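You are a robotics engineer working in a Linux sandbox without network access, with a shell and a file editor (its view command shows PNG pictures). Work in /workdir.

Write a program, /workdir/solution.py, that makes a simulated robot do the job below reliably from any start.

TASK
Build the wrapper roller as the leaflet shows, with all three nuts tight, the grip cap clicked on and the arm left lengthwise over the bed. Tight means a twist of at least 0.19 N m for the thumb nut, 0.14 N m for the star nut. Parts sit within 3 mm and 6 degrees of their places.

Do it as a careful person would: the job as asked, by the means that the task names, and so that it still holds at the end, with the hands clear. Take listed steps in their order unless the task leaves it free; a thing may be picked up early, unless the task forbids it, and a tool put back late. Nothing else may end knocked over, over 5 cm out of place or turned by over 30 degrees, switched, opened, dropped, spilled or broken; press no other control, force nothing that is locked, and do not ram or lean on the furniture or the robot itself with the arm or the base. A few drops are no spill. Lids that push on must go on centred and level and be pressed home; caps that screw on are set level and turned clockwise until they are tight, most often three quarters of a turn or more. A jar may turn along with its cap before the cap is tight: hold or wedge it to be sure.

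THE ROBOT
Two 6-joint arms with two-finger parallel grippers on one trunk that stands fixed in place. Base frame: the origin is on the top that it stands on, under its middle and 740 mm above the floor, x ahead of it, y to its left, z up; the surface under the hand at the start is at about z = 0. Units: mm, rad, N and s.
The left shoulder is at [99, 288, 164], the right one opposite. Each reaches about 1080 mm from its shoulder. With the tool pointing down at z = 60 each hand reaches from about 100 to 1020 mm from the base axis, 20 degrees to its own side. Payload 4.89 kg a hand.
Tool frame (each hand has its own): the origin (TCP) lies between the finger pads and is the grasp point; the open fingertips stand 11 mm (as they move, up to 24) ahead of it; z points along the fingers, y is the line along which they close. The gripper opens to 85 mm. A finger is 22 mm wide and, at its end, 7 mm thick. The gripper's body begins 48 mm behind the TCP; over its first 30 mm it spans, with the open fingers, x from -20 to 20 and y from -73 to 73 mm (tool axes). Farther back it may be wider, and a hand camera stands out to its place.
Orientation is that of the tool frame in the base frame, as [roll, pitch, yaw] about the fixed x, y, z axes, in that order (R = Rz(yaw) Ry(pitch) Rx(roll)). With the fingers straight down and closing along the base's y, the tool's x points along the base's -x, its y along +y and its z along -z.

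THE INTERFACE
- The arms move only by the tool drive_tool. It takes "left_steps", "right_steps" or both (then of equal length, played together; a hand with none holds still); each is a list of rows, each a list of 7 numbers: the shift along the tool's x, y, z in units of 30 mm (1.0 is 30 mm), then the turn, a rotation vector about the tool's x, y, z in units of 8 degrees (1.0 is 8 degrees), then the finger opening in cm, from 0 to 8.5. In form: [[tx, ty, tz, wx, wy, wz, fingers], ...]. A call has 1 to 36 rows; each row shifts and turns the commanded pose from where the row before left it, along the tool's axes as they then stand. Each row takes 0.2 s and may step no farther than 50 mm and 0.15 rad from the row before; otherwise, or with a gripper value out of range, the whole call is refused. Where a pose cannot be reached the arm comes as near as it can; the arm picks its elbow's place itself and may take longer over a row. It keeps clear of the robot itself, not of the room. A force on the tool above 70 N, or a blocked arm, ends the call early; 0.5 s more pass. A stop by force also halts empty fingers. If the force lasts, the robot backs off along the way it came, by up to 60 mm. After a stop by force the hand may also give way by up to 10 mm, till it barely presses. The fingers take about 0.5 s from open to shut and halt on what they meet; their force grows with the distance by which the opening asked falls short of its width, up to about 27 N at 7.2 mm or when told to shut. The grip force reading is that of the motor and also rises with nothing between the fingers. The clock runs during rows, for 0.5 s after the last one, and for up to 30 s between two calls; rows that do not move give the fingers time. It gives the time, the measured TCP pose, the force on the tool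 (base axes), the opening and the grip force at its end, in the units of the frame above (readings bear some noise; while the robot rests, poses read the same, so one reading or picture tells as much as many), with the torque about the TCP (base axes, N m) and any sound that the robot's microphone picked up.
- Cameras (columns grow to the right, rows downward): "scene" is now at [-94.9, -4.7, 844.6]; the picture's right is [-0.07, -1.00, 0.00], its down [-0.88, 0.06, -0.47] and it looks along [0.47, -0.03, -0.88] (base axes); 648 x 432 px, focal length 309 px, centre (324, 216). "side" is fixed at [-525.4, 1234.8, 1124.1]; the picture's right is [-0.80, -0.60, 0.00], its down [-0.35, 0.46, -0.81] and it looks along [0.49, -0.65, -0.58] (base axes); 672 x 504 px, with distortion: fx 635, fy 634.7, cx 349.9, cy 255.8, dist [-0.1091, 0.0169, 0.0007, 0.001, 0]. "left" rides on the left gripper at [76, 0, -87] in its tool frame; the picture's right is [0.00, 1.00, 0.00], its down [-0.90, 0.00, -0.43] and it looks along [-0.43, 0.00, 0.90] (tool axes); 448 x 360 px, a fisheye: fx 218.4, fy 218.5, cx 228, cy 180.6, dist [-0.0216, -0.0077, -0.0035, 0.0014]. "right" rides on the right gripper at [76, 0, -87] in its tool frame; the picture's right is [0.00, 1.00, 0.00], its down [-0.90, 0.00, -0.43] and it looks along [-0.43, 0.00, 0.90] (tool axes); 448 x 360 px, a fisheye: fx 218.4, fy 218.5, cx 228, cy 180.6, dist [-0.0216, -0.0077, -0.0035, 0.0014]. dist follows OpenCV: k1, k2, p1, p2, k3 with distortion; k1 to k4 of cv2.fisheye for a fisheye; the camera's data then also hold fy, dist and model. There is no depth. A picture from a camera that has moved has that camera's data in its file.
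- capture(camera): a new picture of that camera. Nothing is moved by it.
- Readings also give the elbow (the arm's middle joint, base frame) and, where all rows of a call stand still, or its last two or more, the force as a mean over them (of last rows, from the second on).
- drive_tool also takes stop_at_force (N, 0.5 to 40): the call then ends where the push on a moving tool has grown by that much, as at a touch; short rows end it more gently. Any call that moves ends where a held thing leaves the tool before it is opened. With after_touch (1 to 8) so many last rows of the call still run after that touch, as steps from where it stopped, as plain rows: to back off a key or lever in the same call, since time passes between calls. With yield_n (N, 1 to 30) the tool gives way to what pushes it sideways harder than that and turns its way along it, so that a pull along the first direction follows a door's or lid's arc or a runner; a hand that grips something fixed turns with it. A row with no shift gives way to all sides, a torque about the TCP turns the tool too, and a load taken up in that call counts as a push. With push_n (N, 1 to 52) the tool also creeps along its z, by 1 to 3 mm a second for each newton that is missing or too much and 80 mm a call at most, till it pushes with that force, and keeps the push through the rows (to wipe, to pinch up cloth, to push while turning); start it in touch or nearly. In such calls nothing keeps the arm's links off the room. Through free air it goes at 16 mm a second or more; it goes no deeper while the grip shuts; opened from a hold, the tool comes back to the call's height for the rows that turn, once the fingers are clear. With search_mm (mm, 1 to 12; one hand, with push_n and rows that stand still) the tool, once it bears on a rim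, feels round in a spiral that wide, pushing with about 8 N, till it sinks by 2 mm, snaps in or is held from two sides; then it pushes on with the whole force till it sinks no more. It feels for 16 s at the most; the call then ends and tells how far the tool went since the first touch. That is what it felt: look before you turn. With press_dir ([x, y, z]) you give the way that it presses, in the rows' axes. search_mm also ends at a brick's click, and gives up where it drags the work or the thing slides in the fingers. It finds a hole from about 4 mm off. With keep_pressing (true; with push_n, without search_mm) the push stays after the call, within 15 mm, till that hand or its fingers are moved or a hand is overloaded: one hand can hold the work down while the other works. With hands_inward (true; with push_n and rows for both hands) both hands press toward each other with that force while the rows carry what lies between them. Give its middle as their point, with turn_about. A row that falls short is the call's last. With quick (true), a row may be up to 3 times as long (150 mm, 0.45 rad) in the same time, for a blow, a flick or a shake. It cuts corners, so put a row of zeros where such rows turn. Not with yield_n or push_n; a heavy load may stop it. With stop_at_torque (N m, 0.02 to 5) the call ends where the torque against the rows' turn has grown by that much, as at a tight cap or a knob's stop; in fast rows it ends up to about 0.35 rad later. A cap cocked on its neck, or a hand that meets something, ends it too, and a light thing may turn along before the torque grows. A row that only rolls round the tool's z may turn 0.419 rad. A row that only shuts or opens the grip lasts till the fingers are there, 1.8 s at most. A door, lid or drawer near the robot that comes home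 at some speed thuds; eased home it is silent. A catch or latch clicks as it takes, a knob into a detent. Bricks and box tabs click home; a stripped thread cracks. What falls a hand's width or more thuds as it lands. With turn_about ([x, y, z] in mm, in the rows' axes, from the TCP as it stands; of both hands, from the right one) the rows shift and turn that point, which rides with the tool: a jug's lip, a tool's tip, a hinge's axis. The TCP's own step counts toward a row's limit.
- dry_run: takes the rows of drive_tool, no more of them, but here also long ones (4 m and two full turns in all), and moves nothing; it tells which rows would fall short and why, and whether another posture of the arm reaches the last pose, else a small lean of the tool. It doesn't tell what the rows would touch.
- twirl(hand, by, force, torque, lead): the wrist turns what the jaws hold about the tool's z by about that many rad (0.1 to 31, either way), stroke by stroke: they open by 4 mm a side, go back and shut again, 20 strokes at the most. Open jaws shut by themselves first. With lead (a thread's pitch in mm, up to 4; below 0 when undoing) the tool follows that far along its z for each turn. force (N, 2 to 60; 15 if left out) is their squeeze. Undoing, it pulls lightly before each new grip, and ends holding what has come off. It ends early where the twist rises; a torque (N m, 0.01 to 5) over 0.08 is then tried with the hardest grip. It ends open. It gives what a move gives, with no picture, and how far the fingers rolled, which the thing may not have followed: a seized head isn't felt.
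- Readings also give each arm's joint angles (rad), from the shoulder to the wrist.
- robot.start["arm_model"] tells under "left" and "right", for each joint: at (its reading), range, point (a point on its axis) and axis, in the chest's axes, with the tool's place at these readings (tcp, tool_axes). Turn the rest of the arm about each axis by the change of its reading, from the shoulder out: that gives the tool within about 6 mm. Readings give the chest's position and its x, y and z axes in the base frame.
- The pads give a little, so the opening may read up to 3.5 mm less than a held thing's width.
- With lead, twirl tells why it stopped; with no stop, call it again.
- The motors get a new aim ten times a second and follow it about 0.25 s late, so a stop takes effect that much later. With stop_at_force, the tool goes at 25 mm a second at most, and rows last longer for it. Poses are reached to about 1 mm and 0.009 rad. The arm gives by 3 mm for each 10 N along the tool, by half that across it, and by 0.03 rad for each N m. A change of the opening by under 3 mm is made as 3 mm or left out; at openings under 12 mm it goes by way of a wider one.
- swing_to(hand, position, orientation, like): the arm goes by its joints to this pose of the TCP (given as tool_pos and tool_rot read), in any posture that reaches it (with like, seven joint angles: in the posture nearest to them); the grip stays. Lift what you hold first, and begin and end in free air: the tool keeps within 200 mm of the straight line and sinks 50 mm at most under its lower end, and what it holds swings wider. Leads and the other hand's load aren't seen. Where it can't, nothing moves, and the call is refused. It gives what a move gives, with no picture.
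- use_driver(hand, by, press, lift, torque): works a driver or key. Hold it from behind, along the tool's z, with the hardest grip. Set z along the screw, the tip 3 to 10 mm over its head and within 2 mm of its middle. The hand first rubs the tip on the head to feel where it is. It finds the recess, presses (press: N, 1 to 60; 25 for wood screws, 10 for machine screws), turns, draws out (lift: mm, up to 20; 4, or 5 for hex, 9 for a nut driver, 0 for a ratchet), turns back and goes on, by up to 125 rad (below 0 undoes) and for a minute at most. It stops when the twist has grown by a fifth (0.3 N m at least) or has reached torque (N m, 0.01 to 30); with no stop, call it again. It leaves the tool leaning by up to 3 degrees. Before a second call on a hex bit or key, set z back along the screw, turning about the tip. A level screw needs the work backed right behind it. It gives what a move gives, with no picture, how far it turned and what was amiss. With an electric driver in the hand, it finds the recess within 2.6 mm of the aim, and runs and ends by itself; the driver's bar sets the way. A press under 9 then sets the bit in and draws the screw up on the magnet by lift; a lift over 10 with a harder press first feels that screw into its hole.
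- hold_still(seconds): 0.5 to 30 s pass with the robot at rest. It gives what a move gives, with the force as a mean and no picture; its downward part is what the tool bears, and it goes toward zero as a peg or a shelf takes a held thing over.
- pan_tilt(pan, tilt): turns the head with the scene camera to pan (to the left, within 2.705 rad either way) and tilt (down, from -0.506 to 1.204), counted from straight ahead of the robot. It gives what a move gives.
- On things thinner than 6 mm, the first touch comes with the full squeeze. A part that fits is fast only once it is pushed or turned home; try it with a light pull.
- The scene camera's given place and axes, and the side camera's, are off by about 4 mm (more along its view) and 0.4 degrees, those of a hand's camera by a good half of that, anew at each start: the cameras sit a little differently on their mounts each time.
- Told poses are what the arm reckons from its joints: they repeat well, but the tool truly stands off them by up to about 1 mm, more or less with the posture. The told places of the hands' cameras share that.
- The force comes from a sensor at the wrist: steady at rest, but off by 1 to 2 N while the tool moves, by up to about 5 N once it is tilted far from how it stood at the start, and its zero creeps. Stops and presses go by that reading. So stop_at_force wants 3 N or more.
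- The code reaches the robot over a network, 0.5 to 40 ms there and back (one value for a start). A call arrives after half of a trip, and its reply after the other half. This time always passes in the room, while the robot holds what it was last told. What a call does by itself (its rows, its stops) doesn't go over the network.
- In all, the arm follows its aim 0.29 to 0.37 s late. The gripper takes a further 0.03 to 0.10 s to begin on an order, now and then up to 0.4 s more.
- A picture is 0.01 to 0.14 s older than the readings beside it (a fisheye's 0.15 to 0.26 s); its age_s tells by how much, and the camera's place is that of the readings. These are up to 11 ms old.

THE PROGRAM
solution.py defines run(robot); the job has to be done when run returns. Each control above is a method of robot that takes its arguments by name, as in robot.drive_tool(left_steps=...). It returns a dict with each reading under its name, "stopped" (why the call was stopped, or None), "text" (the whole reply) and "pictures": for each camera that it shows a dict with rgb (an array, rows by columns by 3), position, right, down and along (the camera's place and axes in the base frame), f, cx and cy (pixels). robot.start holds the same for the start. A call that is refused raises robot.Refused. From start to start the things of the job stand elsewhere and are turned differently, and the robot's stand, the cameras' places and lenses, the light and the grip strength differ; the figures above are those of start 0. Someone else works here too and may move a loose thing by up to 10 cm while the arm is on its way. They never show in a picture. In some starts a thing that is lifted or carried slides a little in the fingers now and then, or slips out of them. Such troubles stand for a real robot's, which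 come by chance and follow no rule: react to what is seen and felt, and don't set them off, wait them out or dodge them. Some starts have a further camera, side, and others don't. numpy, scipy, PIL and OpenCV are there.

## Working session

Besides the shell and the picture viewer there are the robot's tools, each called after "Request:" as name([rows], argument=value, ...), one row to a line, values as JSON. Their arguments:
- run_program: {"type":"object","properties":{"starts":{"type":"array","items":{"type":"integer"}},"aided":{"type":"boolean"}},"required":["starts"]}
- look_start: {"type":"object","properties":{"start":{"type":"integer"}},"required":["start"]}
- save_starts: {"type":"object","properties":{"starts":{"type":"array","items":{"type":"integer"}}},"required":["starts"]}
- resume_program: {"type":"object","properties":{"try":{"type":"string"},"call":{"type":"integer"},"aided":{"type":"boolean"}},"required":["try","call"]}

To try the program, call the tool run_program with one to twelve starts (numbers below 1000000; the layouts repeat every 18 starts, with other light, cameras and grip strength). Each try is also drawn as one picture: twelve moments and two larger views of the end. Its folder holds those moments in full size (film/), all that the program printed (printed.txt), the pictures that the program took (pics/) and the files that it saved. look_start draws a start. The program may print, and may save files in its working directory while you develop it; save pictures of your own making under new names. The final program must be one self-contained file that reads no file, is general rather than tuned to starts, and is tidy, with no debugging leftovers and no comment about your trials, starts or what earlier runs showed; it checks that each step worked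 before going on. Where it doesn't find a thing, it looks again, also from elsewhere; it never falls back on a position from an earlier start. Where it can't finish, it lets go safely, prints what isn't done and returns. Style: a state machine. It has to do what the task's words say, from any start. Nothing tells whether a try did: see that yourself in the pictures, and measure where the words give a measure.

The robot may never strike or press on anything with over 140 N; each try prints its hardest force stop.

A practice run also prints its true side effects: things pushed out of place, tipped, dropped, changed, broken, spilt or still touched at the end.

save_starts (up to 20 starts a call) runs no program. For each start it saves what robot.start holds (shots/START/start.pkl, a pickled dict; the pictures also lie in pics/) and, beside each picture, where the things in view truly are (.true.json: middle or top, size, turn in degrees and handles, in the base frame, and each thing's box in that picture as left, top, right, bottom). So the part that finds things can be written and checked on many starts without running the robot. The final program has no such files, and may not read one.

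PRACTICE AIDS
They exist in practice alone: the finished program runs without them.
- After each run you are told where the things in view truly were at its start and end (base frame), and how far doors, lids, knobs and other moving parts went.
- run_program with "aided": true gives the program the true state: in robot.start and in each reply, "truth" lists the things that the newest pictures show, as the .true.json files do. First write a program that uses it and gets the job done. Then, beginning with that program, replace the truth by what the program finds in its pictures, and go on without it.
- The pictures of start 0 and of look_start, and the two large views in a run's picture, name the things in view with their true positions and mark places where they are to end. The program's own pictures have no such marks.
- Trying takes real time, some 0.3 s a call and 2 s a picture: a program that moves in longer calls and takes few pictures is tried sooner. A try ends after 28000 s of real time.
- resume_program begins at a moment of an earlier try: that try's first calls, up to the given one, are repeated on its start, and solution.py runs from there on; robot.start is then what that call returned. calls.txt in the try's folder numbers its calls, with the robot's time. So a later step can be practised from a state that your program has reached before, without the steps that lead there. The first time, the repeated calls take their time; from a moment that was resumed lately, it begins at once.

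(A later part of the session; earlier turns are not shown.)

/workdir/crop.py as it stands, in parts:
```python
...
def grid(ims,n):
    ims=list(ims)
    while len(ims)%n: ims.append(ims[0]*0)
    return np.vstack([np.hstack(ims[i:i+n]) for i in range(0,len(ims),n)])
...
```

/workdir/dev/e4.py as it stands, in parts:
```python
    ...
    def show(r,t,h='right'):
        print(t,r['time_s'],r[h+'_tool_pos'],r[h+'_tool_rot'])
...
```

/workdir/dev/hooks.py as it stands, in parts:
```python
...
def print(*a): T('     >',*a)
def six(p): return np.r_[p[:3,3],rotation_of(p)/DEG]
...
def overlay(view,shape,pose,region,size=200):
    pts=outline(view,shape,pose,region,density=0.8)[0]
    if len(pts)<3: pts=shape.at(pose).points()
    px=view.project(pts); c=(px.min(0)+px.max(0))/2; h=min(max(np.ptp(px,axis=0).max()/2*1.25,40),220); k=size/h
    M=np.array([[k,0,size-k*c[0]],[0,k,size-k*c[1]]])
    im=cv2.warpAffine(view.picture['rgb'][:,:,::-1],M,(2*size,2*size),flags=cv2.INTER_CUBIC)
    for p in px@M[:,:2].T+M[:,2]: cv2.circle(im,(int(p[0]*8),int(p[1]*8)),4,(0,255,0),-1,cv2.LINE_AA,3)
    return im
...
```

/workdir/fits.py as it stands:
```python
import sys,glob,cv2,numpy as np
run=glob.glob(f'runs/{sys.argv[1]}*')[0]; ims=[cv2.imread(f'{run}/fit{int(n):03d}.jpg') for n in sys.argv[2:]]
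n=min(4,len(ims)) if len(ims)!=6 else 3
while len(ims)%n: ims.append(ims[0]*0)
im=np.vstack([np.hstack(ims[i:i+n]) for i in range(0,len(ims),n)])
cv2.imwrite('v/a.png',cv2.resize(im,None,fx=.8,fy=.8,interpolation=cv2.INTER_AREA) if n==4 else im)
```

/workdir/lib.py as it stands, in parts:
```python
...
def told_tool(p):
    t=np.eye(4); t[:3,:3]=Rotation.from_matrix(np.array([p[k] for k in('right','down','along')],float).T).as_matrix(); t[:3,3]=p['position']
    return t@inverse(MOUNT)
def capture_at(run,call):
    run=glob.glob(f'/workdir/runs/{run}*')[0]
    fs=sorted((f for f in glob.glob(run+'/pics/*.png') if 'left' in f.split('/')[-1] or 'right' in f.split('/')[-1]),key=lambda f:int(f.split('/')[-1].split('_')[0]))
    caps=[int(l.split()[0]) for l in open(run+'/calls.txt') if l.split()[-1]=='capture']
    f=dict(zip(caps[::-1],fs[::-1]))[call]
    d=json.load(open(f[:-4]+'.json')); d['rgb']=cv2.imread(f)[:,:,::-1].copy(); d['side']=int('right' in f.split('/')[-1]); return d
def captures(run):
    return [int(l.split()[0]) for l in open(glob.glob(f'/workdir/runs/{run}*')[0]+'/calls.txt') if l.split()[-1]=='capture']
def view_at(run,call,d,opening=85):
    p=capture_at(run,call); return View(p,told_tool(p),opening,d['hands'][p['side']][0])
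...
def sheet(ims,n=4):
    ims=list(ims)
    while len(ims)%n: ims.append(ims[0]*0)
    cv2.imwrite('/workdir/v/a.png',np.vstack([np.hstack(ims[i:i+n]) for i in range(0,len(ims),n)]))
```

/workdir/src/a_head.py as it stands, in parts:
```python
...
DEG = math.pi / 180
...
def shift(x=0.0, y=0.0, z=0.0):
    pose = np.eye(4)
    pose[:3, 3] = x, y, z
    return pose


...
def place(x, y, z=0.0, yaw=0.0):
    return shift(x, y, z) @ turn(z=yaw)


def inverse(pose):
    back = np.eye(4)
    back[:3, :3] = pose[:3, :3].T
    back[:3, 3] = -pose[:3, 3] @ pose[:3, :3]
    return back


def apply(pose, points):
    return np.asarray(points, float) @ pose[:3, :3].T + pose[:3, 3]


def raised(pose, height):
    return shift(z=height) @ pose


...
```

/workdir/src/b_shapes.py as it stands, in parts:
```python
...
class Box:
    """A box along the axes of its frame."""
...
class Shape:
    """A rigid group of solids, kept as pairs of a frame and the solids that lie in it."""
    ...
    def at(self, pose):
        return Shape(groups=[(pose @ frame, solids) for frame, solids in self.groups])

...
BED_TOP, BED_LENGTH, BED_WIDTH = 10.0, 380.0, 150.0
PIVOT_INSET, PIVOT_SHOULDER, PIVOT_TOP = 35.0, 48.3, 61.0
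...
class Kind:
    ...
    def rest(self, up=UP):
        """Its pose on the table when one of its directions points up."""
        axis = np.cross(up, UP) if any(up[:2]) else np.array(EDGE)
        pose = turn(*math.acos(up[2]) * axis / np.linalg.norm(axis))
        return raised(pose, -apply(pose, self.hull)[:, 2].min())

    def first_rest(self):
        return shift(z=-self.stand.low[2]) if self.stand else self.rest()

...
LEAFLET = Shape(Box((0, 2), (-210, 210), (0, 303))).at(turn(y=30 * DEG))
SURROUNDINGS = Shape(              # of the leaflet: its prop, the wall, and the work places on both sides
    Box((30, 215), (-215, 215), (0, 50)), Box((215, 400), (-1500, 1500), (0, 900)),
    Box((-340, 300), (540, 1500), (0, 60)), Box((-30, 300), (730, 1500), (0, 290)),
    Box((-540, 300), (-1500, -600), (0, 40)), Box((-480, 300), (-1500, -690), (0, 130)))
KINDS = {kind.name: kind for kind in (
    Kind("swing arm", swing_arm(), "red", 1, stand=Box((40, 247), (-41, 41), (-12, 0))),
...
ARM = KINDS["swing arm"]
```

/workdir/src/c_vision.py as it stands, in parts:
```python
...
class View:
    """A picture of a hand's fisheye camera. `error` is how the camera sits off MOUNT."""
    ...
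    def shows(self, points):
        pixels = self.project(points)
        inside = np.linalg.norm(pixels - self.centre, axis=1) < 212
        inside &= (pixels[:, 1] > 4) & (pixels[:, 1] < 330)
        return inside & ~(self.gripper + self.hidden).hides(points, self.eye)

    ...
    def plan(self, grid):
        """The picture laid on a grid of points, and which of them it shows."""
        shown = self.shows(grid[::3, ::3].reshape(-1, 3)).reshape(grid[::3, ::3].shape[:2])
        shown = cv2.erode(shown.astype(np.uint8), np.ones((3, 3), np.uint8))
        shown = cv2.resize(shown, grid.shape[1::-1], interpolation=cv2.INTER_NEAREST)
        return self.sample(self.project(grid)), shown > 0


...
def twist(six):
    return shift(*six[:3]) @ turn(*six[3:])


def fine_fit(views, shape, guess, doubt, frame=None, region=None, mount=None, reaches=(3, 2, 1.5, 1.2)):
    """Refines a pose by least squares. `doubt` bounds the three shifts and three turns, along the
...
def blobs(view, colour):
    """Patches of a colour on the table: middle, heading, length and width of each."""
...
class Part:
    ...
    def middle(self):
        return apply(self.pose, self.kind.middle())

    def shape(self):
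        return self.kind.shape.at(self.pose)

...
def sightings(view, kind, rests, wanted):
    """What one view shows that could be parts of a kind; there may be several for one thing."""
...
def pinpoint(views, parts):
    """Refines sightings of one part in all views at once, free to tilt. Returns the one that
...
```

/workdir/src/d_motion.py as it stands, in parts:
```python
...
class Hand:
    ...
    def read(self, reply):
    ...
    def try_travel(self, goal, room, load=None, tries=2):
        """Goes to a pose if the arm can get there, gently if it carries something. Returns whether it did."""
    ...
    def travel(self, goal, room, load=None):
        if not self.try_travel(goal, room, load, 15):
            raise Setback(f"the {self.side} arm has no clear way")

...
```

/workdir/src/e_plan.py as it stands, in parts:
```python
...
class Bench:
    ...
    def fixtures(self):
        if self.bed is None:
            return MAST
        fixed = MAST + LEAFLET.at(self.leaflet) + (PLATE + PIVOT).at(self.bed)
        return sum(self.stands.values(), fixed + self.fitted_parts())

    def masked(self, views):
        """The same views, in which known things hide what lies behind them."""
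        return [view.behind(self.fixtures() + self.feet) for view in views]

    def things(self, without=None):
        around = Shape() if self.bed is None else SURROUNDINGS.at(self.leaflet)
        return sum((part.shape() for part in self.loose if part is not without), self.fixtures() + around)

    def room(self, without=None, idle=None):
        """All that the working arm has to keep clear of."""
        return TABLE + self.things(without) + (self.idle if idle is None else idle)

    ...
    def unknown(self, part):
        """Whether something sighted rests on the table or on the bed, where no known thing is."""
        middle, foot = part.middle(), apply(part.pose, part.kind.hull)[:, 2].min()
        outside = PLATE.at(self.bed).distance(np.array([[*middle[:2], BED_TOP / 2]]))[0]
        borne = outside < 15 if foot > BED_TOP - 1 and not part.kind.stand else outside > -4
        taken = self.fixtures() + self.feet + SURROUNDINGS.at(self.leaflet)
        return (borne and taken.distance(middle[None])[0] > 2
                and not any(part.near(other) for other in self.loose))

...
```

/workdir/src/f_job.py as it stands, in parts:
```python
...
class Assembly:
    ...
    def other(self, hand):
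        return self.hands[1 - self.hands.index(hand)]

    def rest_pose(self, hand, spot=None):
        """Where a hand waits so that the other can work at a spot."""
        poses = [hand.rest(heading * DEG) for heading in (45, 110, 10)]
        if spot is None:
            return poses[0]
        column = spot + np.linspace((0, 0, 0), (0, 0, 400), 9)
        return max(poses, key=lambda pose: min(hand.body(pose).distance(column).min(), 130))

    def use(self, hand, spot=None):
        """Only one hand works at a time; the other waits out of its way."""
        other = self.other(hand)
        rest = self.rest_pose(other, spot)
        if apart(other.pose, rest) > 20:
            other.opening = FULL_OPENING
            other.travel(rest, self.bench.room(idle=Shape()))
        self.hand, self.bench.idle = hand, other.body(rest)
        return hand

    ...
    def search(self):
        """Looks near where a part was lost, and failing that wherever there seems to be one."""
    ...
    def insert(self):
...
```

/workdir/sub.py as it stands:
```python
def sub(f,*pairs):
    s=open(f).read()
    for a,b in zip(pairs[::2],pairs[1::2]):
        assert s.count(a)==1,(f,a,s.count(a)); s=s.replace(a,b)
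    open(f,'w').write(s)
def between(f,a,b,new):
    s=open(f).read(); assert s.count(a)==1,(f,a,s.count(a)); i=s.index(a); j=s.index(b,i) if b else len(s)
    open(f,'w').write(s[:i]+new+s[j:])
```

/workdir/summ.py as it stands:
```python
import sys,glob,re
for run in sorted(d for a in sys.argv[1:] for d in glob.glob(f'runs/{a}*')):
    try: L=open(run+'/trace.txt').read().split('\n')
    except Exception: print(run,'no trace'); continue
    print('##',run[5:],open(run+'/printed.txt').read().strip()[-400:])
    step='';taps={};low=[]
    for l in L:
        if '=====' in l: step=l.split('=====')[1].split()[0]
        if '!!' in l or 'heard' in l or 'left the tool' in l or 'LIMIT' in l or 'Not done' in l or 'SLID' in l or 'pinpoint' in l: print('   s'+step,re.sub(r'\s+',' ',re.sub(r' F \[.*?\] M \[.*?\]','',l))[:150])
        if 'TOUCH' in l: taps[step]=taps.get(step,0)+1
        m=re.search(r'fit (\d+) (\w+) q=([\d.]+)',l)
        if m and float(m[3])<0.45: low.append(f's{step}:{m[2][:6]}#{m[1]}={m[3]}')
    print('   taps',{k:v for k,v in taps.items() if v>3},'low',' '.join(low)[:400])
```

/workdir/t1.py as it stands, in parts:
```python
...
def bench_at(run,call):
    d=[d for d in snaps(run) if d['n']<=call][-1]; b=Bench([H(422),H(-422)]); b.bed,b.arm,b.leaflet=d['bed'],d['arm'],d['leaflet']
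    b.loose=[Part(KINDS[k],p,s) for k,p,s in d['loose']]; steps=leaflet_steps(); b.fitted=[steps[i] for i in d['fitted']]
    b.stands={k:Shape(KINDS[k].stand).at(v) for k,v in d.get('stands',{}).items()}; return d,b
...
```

View /workdir/v/a.png

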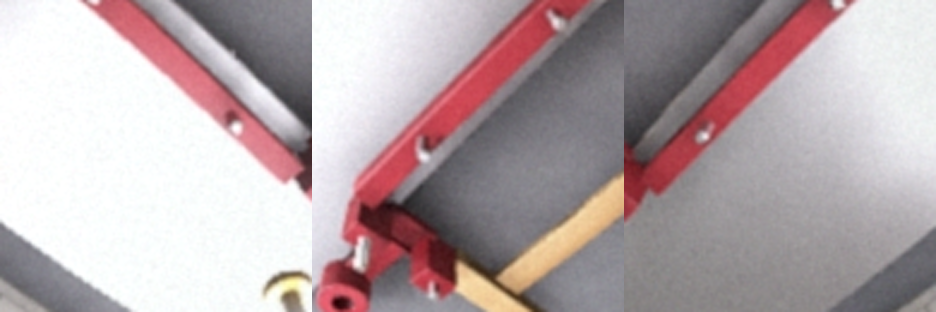

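```bash
cd /workdir && cp -r src src_bak_032 && cat > /tmp/e.py <<'EOF'
exec(open('sub.py').read())
between('src/b_shapes.py','SURROUNDINGS = Shape(','KINDS = {','''BEHIND_LEAFLET = Shape(Box((30, 215), (-215, 215), (0, 50)), Box((215, 400), (-1500, 1500), (0, 900)))
NEIGHBOURS = Shape(                # the work places on both sides: x from the leaflet, y from the bed's middle
    Box((-340, 300), (520, 1500), (0, 60)), Box((-30, 300), (730, 1500), (0, 290)),
    Box((-480, 300), (-1500, -690), (0, 130)))
''')
sub('src/e_plan.py','''    def things(self, without=None):
        around = Shape() if self.bed is None else SURROUNDINGS.at(self.leaflet)
        return sum((part.shape() for part in self.loose if part is not without), self.fixtures() + around)
''','''    def surroundings(self):
        if self.bed is None:
            return Shape()
        aside = apply(inverse(self.leaflet) @ self.bed, (BED_LENGTH / 2 - PIVOT_INSET, 0, 0))[1]
        return (BEHIND_LEAFLET + NEIGHBOURS.at(shift(y=aside))).at(self.leaflet)

    def things(self, without=None):
        return sum((part.shape() for part in self.loose if part is not without), self.fixtures() + self.surroundings())
''','self.feet + SURROUNDINGS.at(self.leaflet)','self.feet + self.surroundings()')
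sub('src/c_vision.py','''        """The picture laid on a grid of points, and which of them it shows."""
        shown = self.shows(grid[::3, ::3].reshape(-1, 3)).reshape(grid[::3, ::3].shape[:2])
''','''        """The picture laid on a level grid, and at which of its points a low thing would show."""
        shown = self.shows(grid[::3, ::3].reshape(-1, 3) + (0, 0, 7)).reshape(grid[::3, ::3].shape[:2])
''')
sub('src/f_job.py','''            other.travel(rest, self.bench.room(idle=Shape()))
''','''            if not other.try_travel(rest, self.bench.room(idle=Shape()), tries=3):
                hand.try_travel(self.rest_pose(hand), self.bench.room(idle=Shape()), tries=6)
                other.travel(rest, self.bench.room(idle=Shape()))
''')
EOF
python3 /tmp/e.py && cat > /tmp/t.py <<'EOF'
import sys; sys.path.insert(0,'/workdir')
from t1 import *
run='032_start42'
d,b=bench_at(run,123); kind=ARM
views=b.masked([view_at(run,c,d) for c in (123,126,129)])
rests=[raised(kind.rest(up),h) for up in kind.ups for h in (0,10)]+[kind.first_rest()]
for v in views:
    print([(x[0].round(),round(x[2]),round(x[3])) for x in blobs(v,'red')])
    for p in sightings(v,kind,rests,b.unknown): print('  ',six(p.pose),p.score)
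found=sorted([p for v in views for p in sightings(v,kind,rests,b.unknown)],key=lambda p:-p.score)[:12]
p=pinpoint(views,found); print(p and six(p.pose))
sheet([overlay(v,kind.shape,p.pose,size=220) for v in views],3) if p else None
EOF
python3 /tmp/t.py; grep -n "" runs/032_start42/trace.txt | sed -n '/SLID\|left the tool/,+14p' | cut -c1-200 | head -40
```

```text
[(array([278.,  -2.,  10.]), 343, 76), (array([218., 190.,  10.]), 34, 22)]
   [280.28 141.53   0.     0.     0.   -90.95] 0.27555942444483766
   [278.83 137.15  10.     0.    -0.   -91.23] 0.33475118785847674
   [279.57 137.94  12.     0.    -0.   -91.54] 0.32818881711727915
[(array([274.,  -2.,  10.]), 347, 86)]
   [277.83 143.46  -0.     0.     0.   -91.11] 0.3014615960899246
   [281.18 137.47  10.     0.    -0.   -91.23] 0.37669662209211296
   [281.36 137.86  12.     0.    -0.   -91.08] 0.38024694651034224
[(array([279.,  -5.,  10.]), 338, 78)]
   [280.02 140.89   0.     0.    -0.   -91.44] 0.3347970051754507
   [278.66 139.09  10.     0.    -0.   -91.27] 0.46304362976903457
   [279.04 138.55  12.     0.    -0.   -91.38] 0.44220980378053326
[280.63 137.61   7.31   3.31  -2.89 -91.4 ]
56:115   169    l drive 11  [342.7, -26.7, 103.1] F [-0.9, 0.3, 0.1] M [-0.06, -0.11, -0.01] w 0.0 row 6: the held thing left the tool [cmd=meas] 
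57:115   169   !! Setback something has slipped out of the left hand
58:115   169      > CARRY: something has slipped out of the left hand
59:115   169 RECOVER
60:116   171    l drive 3  [342.7, -26.8, 102.9] F [-0.75, 0.28, 0.0] M [-0.07, -0.11, -0.01] w 5.9  
61:118   173    l drive 7  [343.5, -26.8, 162.8] F [-0.59, 0.28, 0.06] M [-0.05, -0.09, 0.0] w 5.9  
62:118   173 ===== 1 swing arm
63:118   173 SEARCH
64:129   195    pinpoint 3 16 None
65:169   243   !! Setback no swing arm is in sight
66:169   243      > SEARCH: no swing arm is in sight
67:169   243 RECOVER
68:169   243 ===== 1 swing arm
69:169   243 SEARCH
70:209   288   !! Setback no swing arm is in sight
```

```bash
cd /workdir && for r in runs/032*; do echo $r; grep "find_mount\|CALIBRATE" $r/trace.txt | head -6 | cut -c1-190; done; head -75 runs/032_start29/calls.txt | grep capture | tr '\n' ';' | cut -c1-900
```

```text
runs/032_start29
 42    51 CALIBRATE
 62    80    fit 1 find_mount q=0.73 seen=0.58 d= [-0.41  0.47  0.    0.    0.   -0.12] at [ 184.17 -153.45   12.  ] -75.3
 62    80    fit 2 find_mount q=0.73 seen=0.94 d= [ 0.05  0.69  0.   -0.    0.   -0.04] at [ 182.59 -153.79   12.  ] -75.2
 62    80    fit 3 find_mount q=0.75 seen=0.54 d= [-0.99  0.17  0.   -0.    0.   -0.24] at [ 183.89 -154.58   12.  ] -75.4
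 62    80    fit 4 find_mount q=0.71 seen=0.76 d= [ 0.1   0.1   0.   -0.   -0.   -0.05] at [ 184.9  -154.96   12.  ] -75.2
 62    80    fit 5 find_mount q=0.74 seen=0.56 d= [-0.01 -0.47 -0.   -0.   -0.   -0.2 ] at [ 185.49 -155.32   12.  ] -75.3
runs/032_start32
 42    48 CALIBRATE
 60    78    fit 1 find_mount q=0.68 seen=0.67 d= [-0.85 -0.22  0.   -0.   -0.   -0.51] at [109.9   47.83  12.  ] -80.2
 60    78    fit 2 find_mount q=0.74 seen=0.67 d= [-0.25  0.28  0.   -0.   -0.   -0.26] at [109.89  49.12  12.  ] -80.0
 60    78    fit 3 find_mount q=0.66 seen=0.93 d= [-0.09 -0.27  0.01 -0.   -0.   -0.4 ] at [111.19  49.73  12.01] -80.1
 60    78    fit 4 find_mount q=0.68 seen=0.55 d= [ 0.41  0.08  0.    0.   -0.    0.02] at [108.33  51.36  12.  ] -79.7
 60    78    fit 5 find_mount q=0.68 seen=0.91 d= [-0.34  0.37  0.    0.    0.   -0.23] at [107.86  50.28  12.  ] -79.9
runs/032_start33
 42    49 CALIBRATE
 60    78    fit 1 find_mount q=0.63 seen=0.69 d= [-1.28 -0.41 -0.   -0.   -0.   -0.66] at [ 187.34 -130.36   12.  ] -78.8
 60    78    fit 2 find_mount q=0.69 seen=0.88 d= [ 0.34  0.05 -0.    0.    0.   -0.41] at [ 186.74 -131.55   12.  ] -78.6
 60    78    fit 3 find_mount q=0.61 seen=0.61 d= [-1.26 -0.67 -0.   -0.    0.   -0.73] at [ 188.43 -133.35   12.  ] -78.9
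 60    78    fit 4 find_mount q=0.68 seen=0.68 d= [-0.4  -0.15 -0.   -0.   -0.   -0.51] at [ 191.34 -131.63   12.  ] -78.7
 60    78    fit 5 find_mount q=0.69 seen=0.64 d= [-0.43 -0.54 -0.   -0.   -0.   -0.6 ] at [ 191.66 -129.93   12.  ] -78.8
runs/032_start38
 42    49 CALIBRATE
 60    79    fit 1 find_mount q=0.67 seen=0.63 d= [ 0.35 -0.61  0.   -0.    0.   -0.35] at [263.45 249.44  12.  ] -94.0
 60    79    fit 2 find_mount q=0.75 seen=1.00 d= [ 0.21 -0.05  0.    0.   -0.   -0.11] at [264.04 248.98  12.  ] -93.8
 60    79    fit 3 find_mount q=0.44 seen=0.99 d= [ 0.28  0.17 -0.   -0.   -0.   -0.37] at [267.17 259.97  12.  ] -94.0
 60    79    fit 4 find_mount q=0.27 seen=1.00 d= [-0.51 -1.39  0.52  0.18 -0.48 -0.11] at [268.08 251.41  12.52] -94.9 mount [-6.82  0.52 -2.82  0.53  1.52  1.06]
 60    79      > CALIBRATE: the swing arm did not show well enough to calibrate a camera
runs/032_start40
 42    50 CALIBRATE
 60    80    fit 1 find_mount q=0.76 seen=0.66 d= [ 0.33 -0.5   0.   -0.    0.   -0.16] at [177.39 245.62  12.  ] -95.9
 60    80    fit 2 find_mount q=0.72 seen=1.00 d= [-0.18 -0.65 -0.   -0.    0.    0.04] at [177.71 243.42  12.  ] -95.7
 60    80    fit 3 find_mount q=0.76 seen=0.81 d= [ 0.01  0.13  0.    0.   -0.   -0.06] at [181.43 241.78  12.  ] -95.8
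 60    80    fit 4 find_mount q=0.71 seen=0.77 d= [ 0.92 -0.51  0.    0.   -0.   -0.25] at [185.96 246.09  12.  ] -96.0
 60    80    fit 5 find_mount q=0.71 seen=1.00 d= [-0.58 -0.45  0.    0.   -0.   -0.04] at [183.54 249.6   12.  ] -95.8
runs/032_start42
 42    49 CALIBRATE
 60    79    fit 1 find_mount q=0.71 seen=0.71 d= [-0.4  -0.5   0.   -0.   -0.   -0.02] at [203.16 152.63  12.  ] -88.2
 60    79    fit 2 find_mount q=0.74 seen=0.75 d= [-0.26 -0.15  0.   -0.    0.    0.15] at [200.05 151.05  12.  ] -88.1
 60    79    fit 3 find_mount q=0.77 seen=0.92 d= [-0.23 -0.52 -0.   -0.    0.   -0.  ] at [199.09 148.01  12.  ] -88.2
 60    79    fit 4 find_mount q=0.74 seen=0.54 d= [-0.01 -0.04  0.    0.   -0.    0.01] at [203.75 144.08  12.  ] -88.2
 60    79    fit 5 find_mount q=0.73 seen=0.91 d= [-0.05  0.28 -0.   -0.    0.   -0.01] at [206.8  145.79  12.  ] -88.2
7 13.3 s capture;10 16.2 s capture;13 19.4 s capture;16 22.3 s capture;19 25.7 s capture;22 28.8 s capture;27 35.1 s capture;30 38.2 s capture;33 41.4 s capture;36 44.3 s capture;39 47.7 s capture;42 50.8 s capture;45 63.6 s capture;50 66.9 s capture;53 70.0 s capture;56 74.2 s capture;59 77.3 s capture;62 80.5 s capture;69 100.5 s capture;72 103.7 s capture;75 106.9 s capture;
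```

```bash
cd /workdir && for r in runs/032*; do echo $r; grep " mount " $r/trace.txt | cut -c1-190 | sed 's/d= .* at/at/'; done; cat > /tmp/t.py <<'EOF'
import sys; sys.path.insert(0,'/workdir')
from lib import *
import re
for run in sorted(glob.glob('runs/032*')):
    run=run[5:]
    L=[l for l in open(f'runs/{run}/trace.txt') if ' mount ' in l]
    caps=captures(run); prev=42
    for l in L:
        n=int(l.split()[0]); cs=[c for c in caps if prev<c<=n][-6:]; prev=n
        m=re.search(r'q=([\d.]+).* at \[(.*?)\] (\S+) mount \[(.*?)\]',l)
        pose=place(*map(float,m[2].split()),float(m[3])*DEG); mo=np.array(list(map(float,m[4].split()))); mo[3:]*=DEG; mo=twist(mo)
        out=[]
        for c in cs:
            p=capture_at(run,c); v=View(p,told_tool(p),85,mo)
            f=fine_fit([v],ARM.shape,pose,[3,3,.02,0,0,.1],shift(*apply(pose,ARM.middle())))
            out.append(f'{f.quality:.2f}:{np.linalg.norm(apply(f.pose,ARM.middle())-apply(pose,ARM.middle())):.1f}')
        print(run,n,m[1],*out)
EOF
python3 /tmp/t.py
```

```text
runs/032_start29
 62    80    fit 7 find_mount q=0.72 seen=1.00 at [ 184.39 -154.5    11.45] -75.3 mount [-0.28 -1.03  1.3  -0.39  0.21  0.07]
 84   117    fit 14 find_mount q=0.74 seen=1.00 at [ 171.05 -166.45   12.71] -70.6 mount [ 1.58 -0.31 -6.21 -0.49  0.1  -0.11]
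runs/032_start32
 60    78    fit 7 find_mount q=0.73 seen=1.00 at [109.02  49.49  12.28] -80.0 mount [ 0.03 -2.93  0.78 -0.36  0.01  0.04]
 93   135    fit 14 find_mount q=0.68 seen=1.00 at [108.79  50.25  13.32] -79.9 mount [-0.85 -1.23 -3.94 -0.14  0.12  0.17]
runs/032_start33
 60    78    fit 7 find_mount q=0.74 seen=1.00 at [ 189.31 -131.01   11.09] -78.8 mount [ 2.02 -0.62 -2.76 -0.22  0.08  0.21]
 82   116    fit 8 find_mount q=0.22 seen=1.00 at [ 183.16 -143.25   10.42] -76.3 mount [  0.92   8.82 -24.62   0.44  -0.39  -0.43]
runs/032_start38
 60    79    fit 4 find_mount q=0.27 seen=1.00 at [268.08 251.41  12.52] -94.9 mount [-6.82  0.52 -2.82  0.53  1.52  1.06]
121   161    fit 11 find_mount q=0.70 seen=1.00 at [116.85 245.53  11.15] -56.2 mount [ 1.22 -0.63  1.91  0.21  0.05  0.03]
141   194    fit 18 find_mount q=0.72 seen=1.00 at [117.93 245.53  12.1 ] -56.5 mount [ 1.73 -0.01  0.37  0.05  0.02  0.  ]
runs/032_start40
 60    80    fit 7 find_mount q=0.73 seen=1.00 at [181.44 245.86  13.75] -95.9 mount [ 2.97  1.22 -0.21  0.08  0.3   0.16]
 75   110    fit 12 find_mount q=0.72 seen=1.00 at [188.73 238.01  13.96] -98.1 mount [1.74 2.29 3.01 0.07 0.23 0.19]
runs/032_start42
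 60    79    fit 7 find_mount q=0.73 seen=1.00 at [203.32 148.3   12.15] -88.3 mount [-0.74  3.96  1.69  0.02 -0.01  0.03]
 81   114    fit 13 find_mount q=0.68 seen=1.00 at [212.59 140.71  11.8 ] -90.9 mount [1.67 1.17 0.76 0.24 0.09 0.29]
032_start29 62 0.72 0.73:1.1 0.73:1.1 0.76:1.2 0.73:1.7 0.75:1.6 0.67:1.7
032_start29 84 0.74 0.71:1.1 0.73:1.1 0.70:0.6 0.77:0.6 0.78:1.1 0.72:1.1
032_start32 60 0.73 0.71:1.3 0.75:1.1 0.77:0.9 0.72:0.5 0.79:1.0 0.76:1.3
032_start32 93 0.68 0.57:0.9 0.64:0.7 0.61:0.7 0.69:0.7 0.71:1.1 0.67:0.8
032_start33 60 0.74 0.72:1.5 0.78:1.7 0.74:1.6 0.75:1.5 0.76:1.6 0.72:1.2
032_start33 82 0.22 0.22:1.9 0.30:3.4 0.21:0.9 0.23:1.4 0.31:0.3 0.23:1.9
032_start38 60 0.27 0.60:1.7 0.60:1.1 0.36:2.2 0.15:2.6 0.11:1.5 0.09:0.5
032_start38 121 0.70 0.72:1.0 0.73:1.3 0.76:1.2 0.66:1.1 0.67:2.1 0.65:0.8
032_start38 141 0.72 0.62:1.2 0.69:0.9 0.73:0.9 0.76:0.6 0.74:0.7 0.71:0.5
032_start40 60 0.73 0.76:1.4 0.72:1.6 0.76:1.5 0.76:0.8 0.68:0.3 0.67:0.8
032_start40 75 0.72 0.68:0.6 0.70:1.4 0.75:1.1 0.69:0.8
032_start42 60 0.73 0.70:2.2 0.78:2.0 0.74:1.8 0.73:1.3 0.69:1.7 0.65:1.8
032_start42 81 0.68 0.58:0.7 0.68:0.8 0.71:1.0 0.66:0.9 0.61:1.2
```

```bash
cd /workdir && cat offs.py; python3 summ.py 032_start29 032_start38 032_start40 030 029 2>/dev/null | grep "taps\|##" | cut -c1-200; grep -n "===== 2" -A62 runs/032_start38/trace.txt | grep -v "^.*dry" | cut -c1-170 | sed -n 12,50p
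```

```text
import sys,glob,re,numpy as np
np.set_printoptions(suppress=True,precision=1,linewidth=200)
R={}
for run in sorted(d for a in sys.argv[1:] for d in glob.glob(f'runs/{a}*')):
    q=0
    for l in open(run+'/trace.txt'):
        if '=====' in l: step=l.split('=====')[1].strip()
        m=re.search(r'shows_seated q=([\d.]+)',l)
        if m: q=float(m[1])
        if 'off seat' in l: R.setdefault(step,[]).append([float(x) for x in l.split('[')[1].strip(']\n').split()][:3]+[q*10])
for k,v in R.items():
    v=np.array(v); print(k[:22].ljust(22),len(v),'mean',v.mean(0)[:3],'max',abs(v).max(0)[:3],'qmin',v[:,3].min()/10)
## 029_start19 calls 556 time 1269.3 todo 0
   taps {'14': 5} low s5:pick#45=0.38 s10:pick#81=0.38 s11:pick#87=0.43
## 029_start20 calls 250 time 541.1 todo 10
   taps {} low 
## 029_start21 calls 483 time 1133.8 todo 0
   taps {'14': 8} low 
## 029_start22 calls 488 time 633.2 todo 15
   taps {} low 
## 029_start23 calls 881 time 1632.5 todo 3
   taps {'2': 27, '5': 27} low s4:check_#45=0.41
## 029_start24 calls 286 time 594.5 todo 7
   taps {'4': 4} low s4:pick#40=0.40 s5:check_#47=0.44 s7:pick#57=0.40 s7:pick#59=0.41
## 030_start21 solution.py", line 2059, in check_hold
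   taps {} low 
## 032_start29 calls 675 time 1342.1 todo 0
   taps {'5': 5} low s2:seen_a#34=0.42 s4:check_#43=0.43 s5:check_#49=0.44 s10:seen_a#83=0.38
## 032_start38 calls 641 time 1252.8 todo 0
   taps {'2': 13, '3': 11} low s:find_m#3=0.44 s:find_m#4=0.27
## 032_start40 calls 614 time 1222.0 todo 0
   taps {'12': 12} low s5:check_#43=0.31 s5:check_#44=0.36
125-226   355 INSERT
126-227   355    fit 35 check_hold q=0.64 seen=0.71 d= [-0.95  0.01 -0.    0.   -0.    0.05] at [ 413.23 -125.2    93.9 ] 56.8
127-227   355    fit 36 locate q=0.58 seen=0.85 d= [-0.71 -0.42 -0.    0.   -0.    0.15] at [ 411.18 -126.98   -0.04] 86.7
128-228   357    r drive 6  [410.7, -127.1, 91.1] F [0.07, 0.25, -0.79] M [-0.02, 0.01, 0.02] w 29.6  
129-229   360    r drive 20 {'force': 5} [410.3, -127.5, 73.2] F [-0.7, -0.7, 0.3] M [-0.02, 0.06, 0.01] w 29.6 row 14: TOUCH 
130-230   360    fit 37 check_hold q=0.61 seen=0.71 d= [ 0.12 -0.02  0.    0.    0.    0.02] at [ 410.55 -127.36   48.3 ] 56.8
131-231   362    r drive 13 {'force': 5} [412.0, -126.4, 73.9] F [0.1, 0.3, 0.6] M [-0.04, -0.01, 0.0] w 29.6 row 7: TOUCH 
132-232   364    r drive 13 {'force': 5} [410.2, -127.6, 72.6] F [-0.1, 0.1, -0.7] M [-0.03, 0.01, 0.01] w 29.6 row 7: TOUCH 
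133-233   366    r drive 13 {'force': 5} [411.5, -126.9, 74.2] F [0.5, -0.1, 0.5] M [0.03, 0.04, 0.01] w 29.6 row 7: TOUCH 
134-234   368    r drive 13 {'force': 5} [410.2, -127.0, 73.4] F [-0.4, -0.7, 0.4] M [-0.06, 0.0, 0.0] w 29.6 row 6: TOUCH 
135-235   370    r drive 13 {'force': 5} [411.3, -127.6, 73.9] F [0.0, 0.5, 0.4] M [-0.06, -0.01, 0.01] w 29.6 row 7: TOUCH 
136-236   372    r drive 13 {'force': 5} [411.5, -126.6, 74.0] F [0.5, 0.4, 0.2] M [-0.06, 0.04, 0.02] w 29.6 row 6: TOUCH 
137-237   372    fit 38 check_hold q=0.64 seen=0.71 d= [-0.08 -0.01  0.    0.    0.    0.  ] at [ 411.83 -126.36   49.1 ] 56.8
138-238   374    r drive 13 {'force': 5} [409.9, -127.2, 72.7] F [-0.9, -1.6, -1.4] M [-0.08, 0.05, 0.01] w 29.6 row 7: TOUCH 
139-239   376    r drive 13 {'force': 5} [411.5, -126.2, 74.0] F [-0.1, 0.2, 0.2] M [-0.02, -0.04, 0.01] w 29.6 row 6: TOUCH 
140-240   378    r drive 13 {'force': 5} [410.2, -126.2, 73.8] F [0.4, 0.5, 0.7] M [-0.04, 0.01, 0.01] w 29.6 row 7: TOUCH 
141-241   379    r drive 13 {'force': 5} [410.3, -127.8, 72.4] F [-0.5, -0.4, -0.9] M [-0.06, 0.03, 0.01] w 29.6 row 7: TOUCH 
142-242   381    r drive 13 {'force': 5} [411.4, -126.2, 73.9] F [0.5, -0.4, 0.2] M [0.05, 0.02, 0.01] w 29.6 row 7: TOUCH 
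143-243   384    r drive 13 {'force': 5} [410.2, -127.6, 65.2] F [-0.5, -0.1, 0.0] M [-0.1, 0.02, 0.03] w 29.6 row 11: TOUCH 
144-243   384 VERIFY
145-244   385    r drive 3  [410.2, -127.6, 65.2] F [-0.05, 0.14, 0.2] M [-0.07, -0.03, 0.03] w 37.6  
146-246   388    r drive 7  [409.8, -127.8, 125.5] F [0.11, 0.13, -0.39] M [-0.03, -0.03, -0.01] w 38.0  
147-247   388    fit 39 locate q=0.57 seen=0.82 d= [ 0.39 -0.79 -0.    0.   -0.   -0.07] at [ 411.15 -125.8    -0.04] 86.6
148-247   388    fit 40 seen_at_seat q=0.68 seen=0.92 d= [-0.13  0.41  0.26 -0.01 -0.02 -0.  ] at [ 411.4  -127.69   39.72] 56.7
149-247   388      > off seat [ -1.87  -0.36   0.26  -0.02  -0.02 -29.88]
150-247   388 ===== 3 star nut
151-250   392 PLAN right part [ 375.72 -417.2     0.  ] grasp [ 0.    0.   28.43  0.    0.    0.  ] pick [-24.6  285.78  -0.    -0.   -15.95] goal [0. 0. 0. 0. 0. 0.] cpu
152-250   392 PICK
153-252   397    r drive 21  [375.3, -417.2, 89.4] F [0.22, 0.04, 0.05] M [-0.06, 0.0, 0.01] w 46.8  
154-253   397    fit 41 pick q=0.71 seen=1.00 d= [ 0.04  0.05  0.   -0.   -0.    0.68] at [ 374.88 -416.28    0.  ] -42.9
155-254   399    r drive 5  [374.9, -415.8, 60.6] F [0.31, 0.11, -0.24] M [-0.01, 0.07, 0.02] w 46.8  
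156-255   402    r drive 9 {'force': 8} [374.8, -416.6, 28.4] F [0.32, 0.3, 0.09] M [-0.02, 0.03, 0.02] w 46.8  
157-256   403    r drive 3  [374.8, -416.6, 28.4] F [0.32, 0.26, 0.3] M [-0.07, 0.03, 0.02] w 30.8  
158-257   403    fit 42 check_hold q=0.67 seen=0.99 d= [ 0.54 -0.02  0.   -0.    0.    0.17] at [ 374.27 -416.13   -0.  ] -43.0
159-258   405    r drive 7  [374.8, -416.2, 60.3] F [0.09, 0.08, -0.59] M [-0.03, 0.02, 0.01] w 30.8  
160-258   405 CARRY
161-260   413 INSERT
162-261   413    fit 43 check_hold q=0.84 seen=1.00 d= [-0.02  0.02  0.    0.   -0.    0.03] at [ 411.87 -126.41   92.9 ] 86.6
163-261   413    fit 44 locate q=0.58 seen=0.89 d= [-0.65 -0.45 -0.    0.    0.    0.71] at [ 411.56 -127.25   -0.04] 87.3
```

```bash
cd /workdir && grep "===== 12" -A200 runs/032_start40/trace.txt | grep -v "dry\| drive " | cut -c1-170 | head -75
```

```text
445   928 ===== 12 handle collar
450   935 PLAN left part [198.34 305.21  -0.  ] grasp [ 4.04  0.   27.66  0.   25.    0.  ] pick [-23.3  238.42  16.12  19.37 -48.93] goal [ 0.  0.  0.  0.  0. 30.] cpu 1
450   935 PICK
453   942    fit 84 pick q=0.81 seen=1.00 d= [ 0.1  -0.41 -0.   -0.    0.    0.  ] at [199.32 303.05  -0.  ] -75.0
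456   947   !! Setback the fingers closed to 0 mm on the collar
456   947      > PICK: the fingers closed to 0 mm on the collar
456   947 RECOVER
459   951 ===== 12 handle collar
459   951 SEARCH
478   967    pinpoint 3 4 ('collar', array([109.77, 306.45,   2.3 ]), array([0.04, 0.05, 1.  ]))
478   967    fit 85 pin
478   967 loose [('grip', 318, 319, 0.82), ('cap', 268, 389, 0.85), ('colla', 110, 306, 1.0)]
478   967 ===== 12 handle collar
481   967 PLAN left part [109.93 306.65  -1.69] grasp [ -4.04   0.    27.66   0.   -25.     0.  ] pick [-39.26 196.61  21.09  17.76 148.33] goal [ 0.  0.  0.  0.  0. 90.]
481   967 PICK
484   976    fit 86 pick q=0.71 seen=1.00 d= [-0.81  0.53 -0.   -0.   -0.   -0.83] at [110.   308.92  -1.69] 104.3
488   982    fit 87 check_hold q=0.62 seen=0.73 d= [-2.38 -0.01 -0.   -0.    0.   -0.17] at [108.91 311.11  -1.72] 104.4
488   982    SLID [-0.56  2.32  0.  ]
489   984 CARRY
491   990 INSERT
492   990    fit 88 check_hold q=0.58 seen=0.73 d= [-0.22  0.02  0.   -0.    0.    0.  ] at [356.03 -60.39 158.45] 0.0
492   990    fit 89 locate q=0.63 seen=0.69 d= [ 0.18 -0.34  0.   -0.   -0.    0.27] at [365.86 230.7   18.23] -88.8
495   995    fit 90 check_hold q=0.63 seen=0.73 d= [-0.1   0.01  0.   -0.    0.   -0.02] at [371.93 -59.65 123.95] 1.0
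502  1008    fit 91 check_hold q=0.64 seen=0.73 d= [ 0.12 -0.02 -0.   -0.   -0.    0.01] at [372.61 -60.17 114.65] 1.0
509  1029 VERIFY
513  1032    fit 92 locate q=0.60 seen=0.66 d= [ 0.01 -0.45  0.    0.    0.   -0.  ] at [368.64 230.69  18.23] -89.6
513  1032    fit 93 seen_at_seat q=0.71 seen=0.84 d= [-0.39  0.21  0.12 -0.05 -0.12  0.  ] at [370.15 -59.86  32.35] 0.3
513  1032      > off seat [ 0.45 -0.39  0.12  0.05 -0.14 89.89]
513  1032 ===== 13 grip
514  1032 PLAN left part [317.67 318.83   0.  ] grasp [ 0.   0.  71.4  0.   0.   0. ] pick [  7.54 242.29   0.    -0.    -7.54] goal [ 0.  0.  0.  0.  0. 45.] cpu 0.5
514  1032 PICK
517  1039    fit 94 pick q=0.76 seen=1.00 d= [ 0.04  0.17  0.   -0.    0.    0.  ] at [319.46 318.12   0.  ] 0.0
521  1045    fit 95 check_hold q=0.65 seen=0.66 d= [-1.1   0.01 -0.    0.    0.    0.04] at [320.56 317.3   -0.  ] -0.0
522  1047 CARRY
525  1056 INSERT
526  1056    fit 96 check_hold q=0.54 seen=0.66 d= [ 0.36 -0.04 -0.    0.    0.    0.18] at [372.38 -59.33 157.09] -44.6
526  1056    fit 97 locate q=0.68 seen=0.52 d= [-0.13 -0.01 -0.    0.    0.   -0.7 ] at [371.16 230.82  18.23] -90.3
529  1061    fit 98 check_hold q=0.55 seen=0.66 d= [-0.02 -0.06 -0.    0.    0.    0.21] at [369.35 -59.29 116.3 ] -45.3
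531  1071 VERIFY
535  1074    fit 99 locate q=0.60 seen=0.40 d= [-0.26 -0.57 -0.    0.   -0.   -1.03] at [375.8  232.    18.23] -91.4
535  1074    fit 100 seen_at_seat q=0.76 seen=0.82 d= [-0.12 -0.24 -0.31  0.04 -0.15  0.  ] at [369.71 -59.09  39.92] -46.3
535  1074      > off seat [ 1.06  0.77 -0.31  0.1  -0.13 45.03]
535  1074 ===== 14 grip cap
536  1074 PLAN left part [267.84 388.96   0.  ] grasp [ 2.44  0.   29.43  0.   15.    0.  ] pick [ 26.64 235.74  14.71   2.99 -11.25] goal [ 0.  0.  0.  0.  0. 45.] cpu 0
536  1074 PICK
539  1081    fit 101 pick q=0.78 seen=1.00 d= [-0.49  0.14  0.    0.   -0.    0.  ] at [269.98 389.1    0.  ] 15.0
543  1087    fit 102 check_hold q=0.55 seen=0.63 d= [ 0.14  0.   -0.   -0.   -0.   -0.02] at [269.92 388.79   0.  ] 15.0
544  1089 CARRY
547  1098 INSERT
548  1098    fit 103 check_hold q=0.69 seen=0.63 d= [-0.07  0.01 -0.   -0.   -0.   -0.09] at [373.29 -63.88 156.6 ] -46.2
548  1098    fit 104 locate q=0.60 seen=0.46 d= [ 0.74  0.51 -0.   -0.   -0.    1.59] at [372.22 231.43  18.23] -90.6
550  1103 PRESS
556  1118   !! Setback the grip cap did not click
556  1118      > PRESS: the grip cap did not click
556  1118 RECOVER
559  1122 ===== 14 grip cap
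559  1122 SEARCH
570  1145    pinpoint 3 4 ('cap', array([369.  , -58.51, 124.26]), array([0., 0., 1.]))
570  1145    fit 105 pin
570  1145 loose [('cap', 369, -59, 1.0)]
570  1145 ===== 14 grip cap
571  1145 PLAN right part [369.01 -58.52 118.46] grasp [ 0.   0.  27.4  0.   0.   0. ] pick [ 33.21 456.1   -0.12  -0.15  -3.76] goal [  0.   0.   0.   0.   0. 120.] cpu 
571  1145 PICK
574  1150    fit 106 pick q=0.79 seen=1.00 d= [-0.05 -0.81 -0.    0.   -0.    0.01] at [368.96 -58.45 118.46] 29.5
578  1155    fit 107 check_hold q=0.83 seen=0.61 d= [-0.34 -0.02  0.    0.   -0.    0.02] at [369.48 -58.67 118.46] 29.4
578  1155 PRESS
582  1163 VERIFY
586  1166    fit 108 locate q=0.64 seen=0.40 d= [ 0.25  0.26 -0.    0.    0.    0.52] at [369.07 231.99  18.23] -90.0
586  1166    fit 109 seen_at_seat q=0.79 seen=1.00 d= [-0.15 -0.54 -0.14  0.06  0.01 -0.  ] at [369.   -58.65 116.49] 29.9
586  1166      > off seat [  0.54   0.14  -0.14   0.02   0.07 119.99]
586  1166 FIND
586  1166 INSPECT
594  1180    fit 110 find_swing q=0.94 seen=0.90 d= [-0.76  0.34 -0.01 -0.   -0.    0.  ] at [370.66 231.15   0.22] -91.8
594  1180    fit 111 find_swing q=0.61 seen=0.33 d= [ 0.89 -0.69  0.   -0.   -0.    0.46] at [369.96 231.27  18.45] -90.1
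594  1180 STRAIGHTEN
```

```bash
cd /workdir && python3 fits.py 032_start40 89 97 99 104 105 108
```

```text
Traceback (most recent call last):
  File "/workdir/fits.py", line 5, in <module>
    im=np.vstack([np.hstack(ims[i:i+n]) for i in range(0,len(ims),n)])
ValueError: all the input array dimensions except for the concatenation axis must match exactly, but along dimension 1, the array at index 0 has size 1200 and the array at index 1 has size 2000
```

View /workdir/v/a.png

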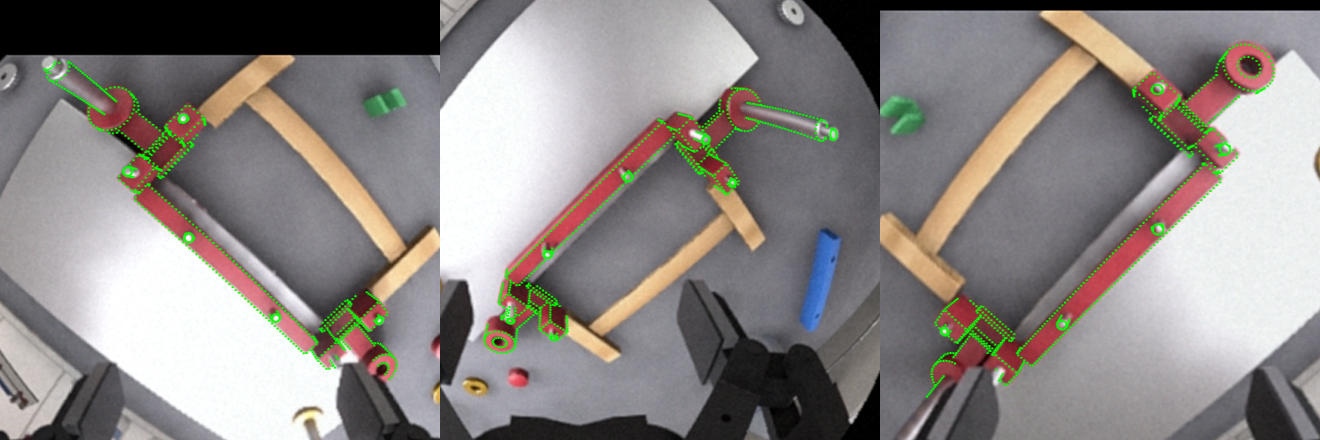

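```bash
cd /workdir && python3 fits.py 032_start40 97 99 104
```

```text
(no output)
```

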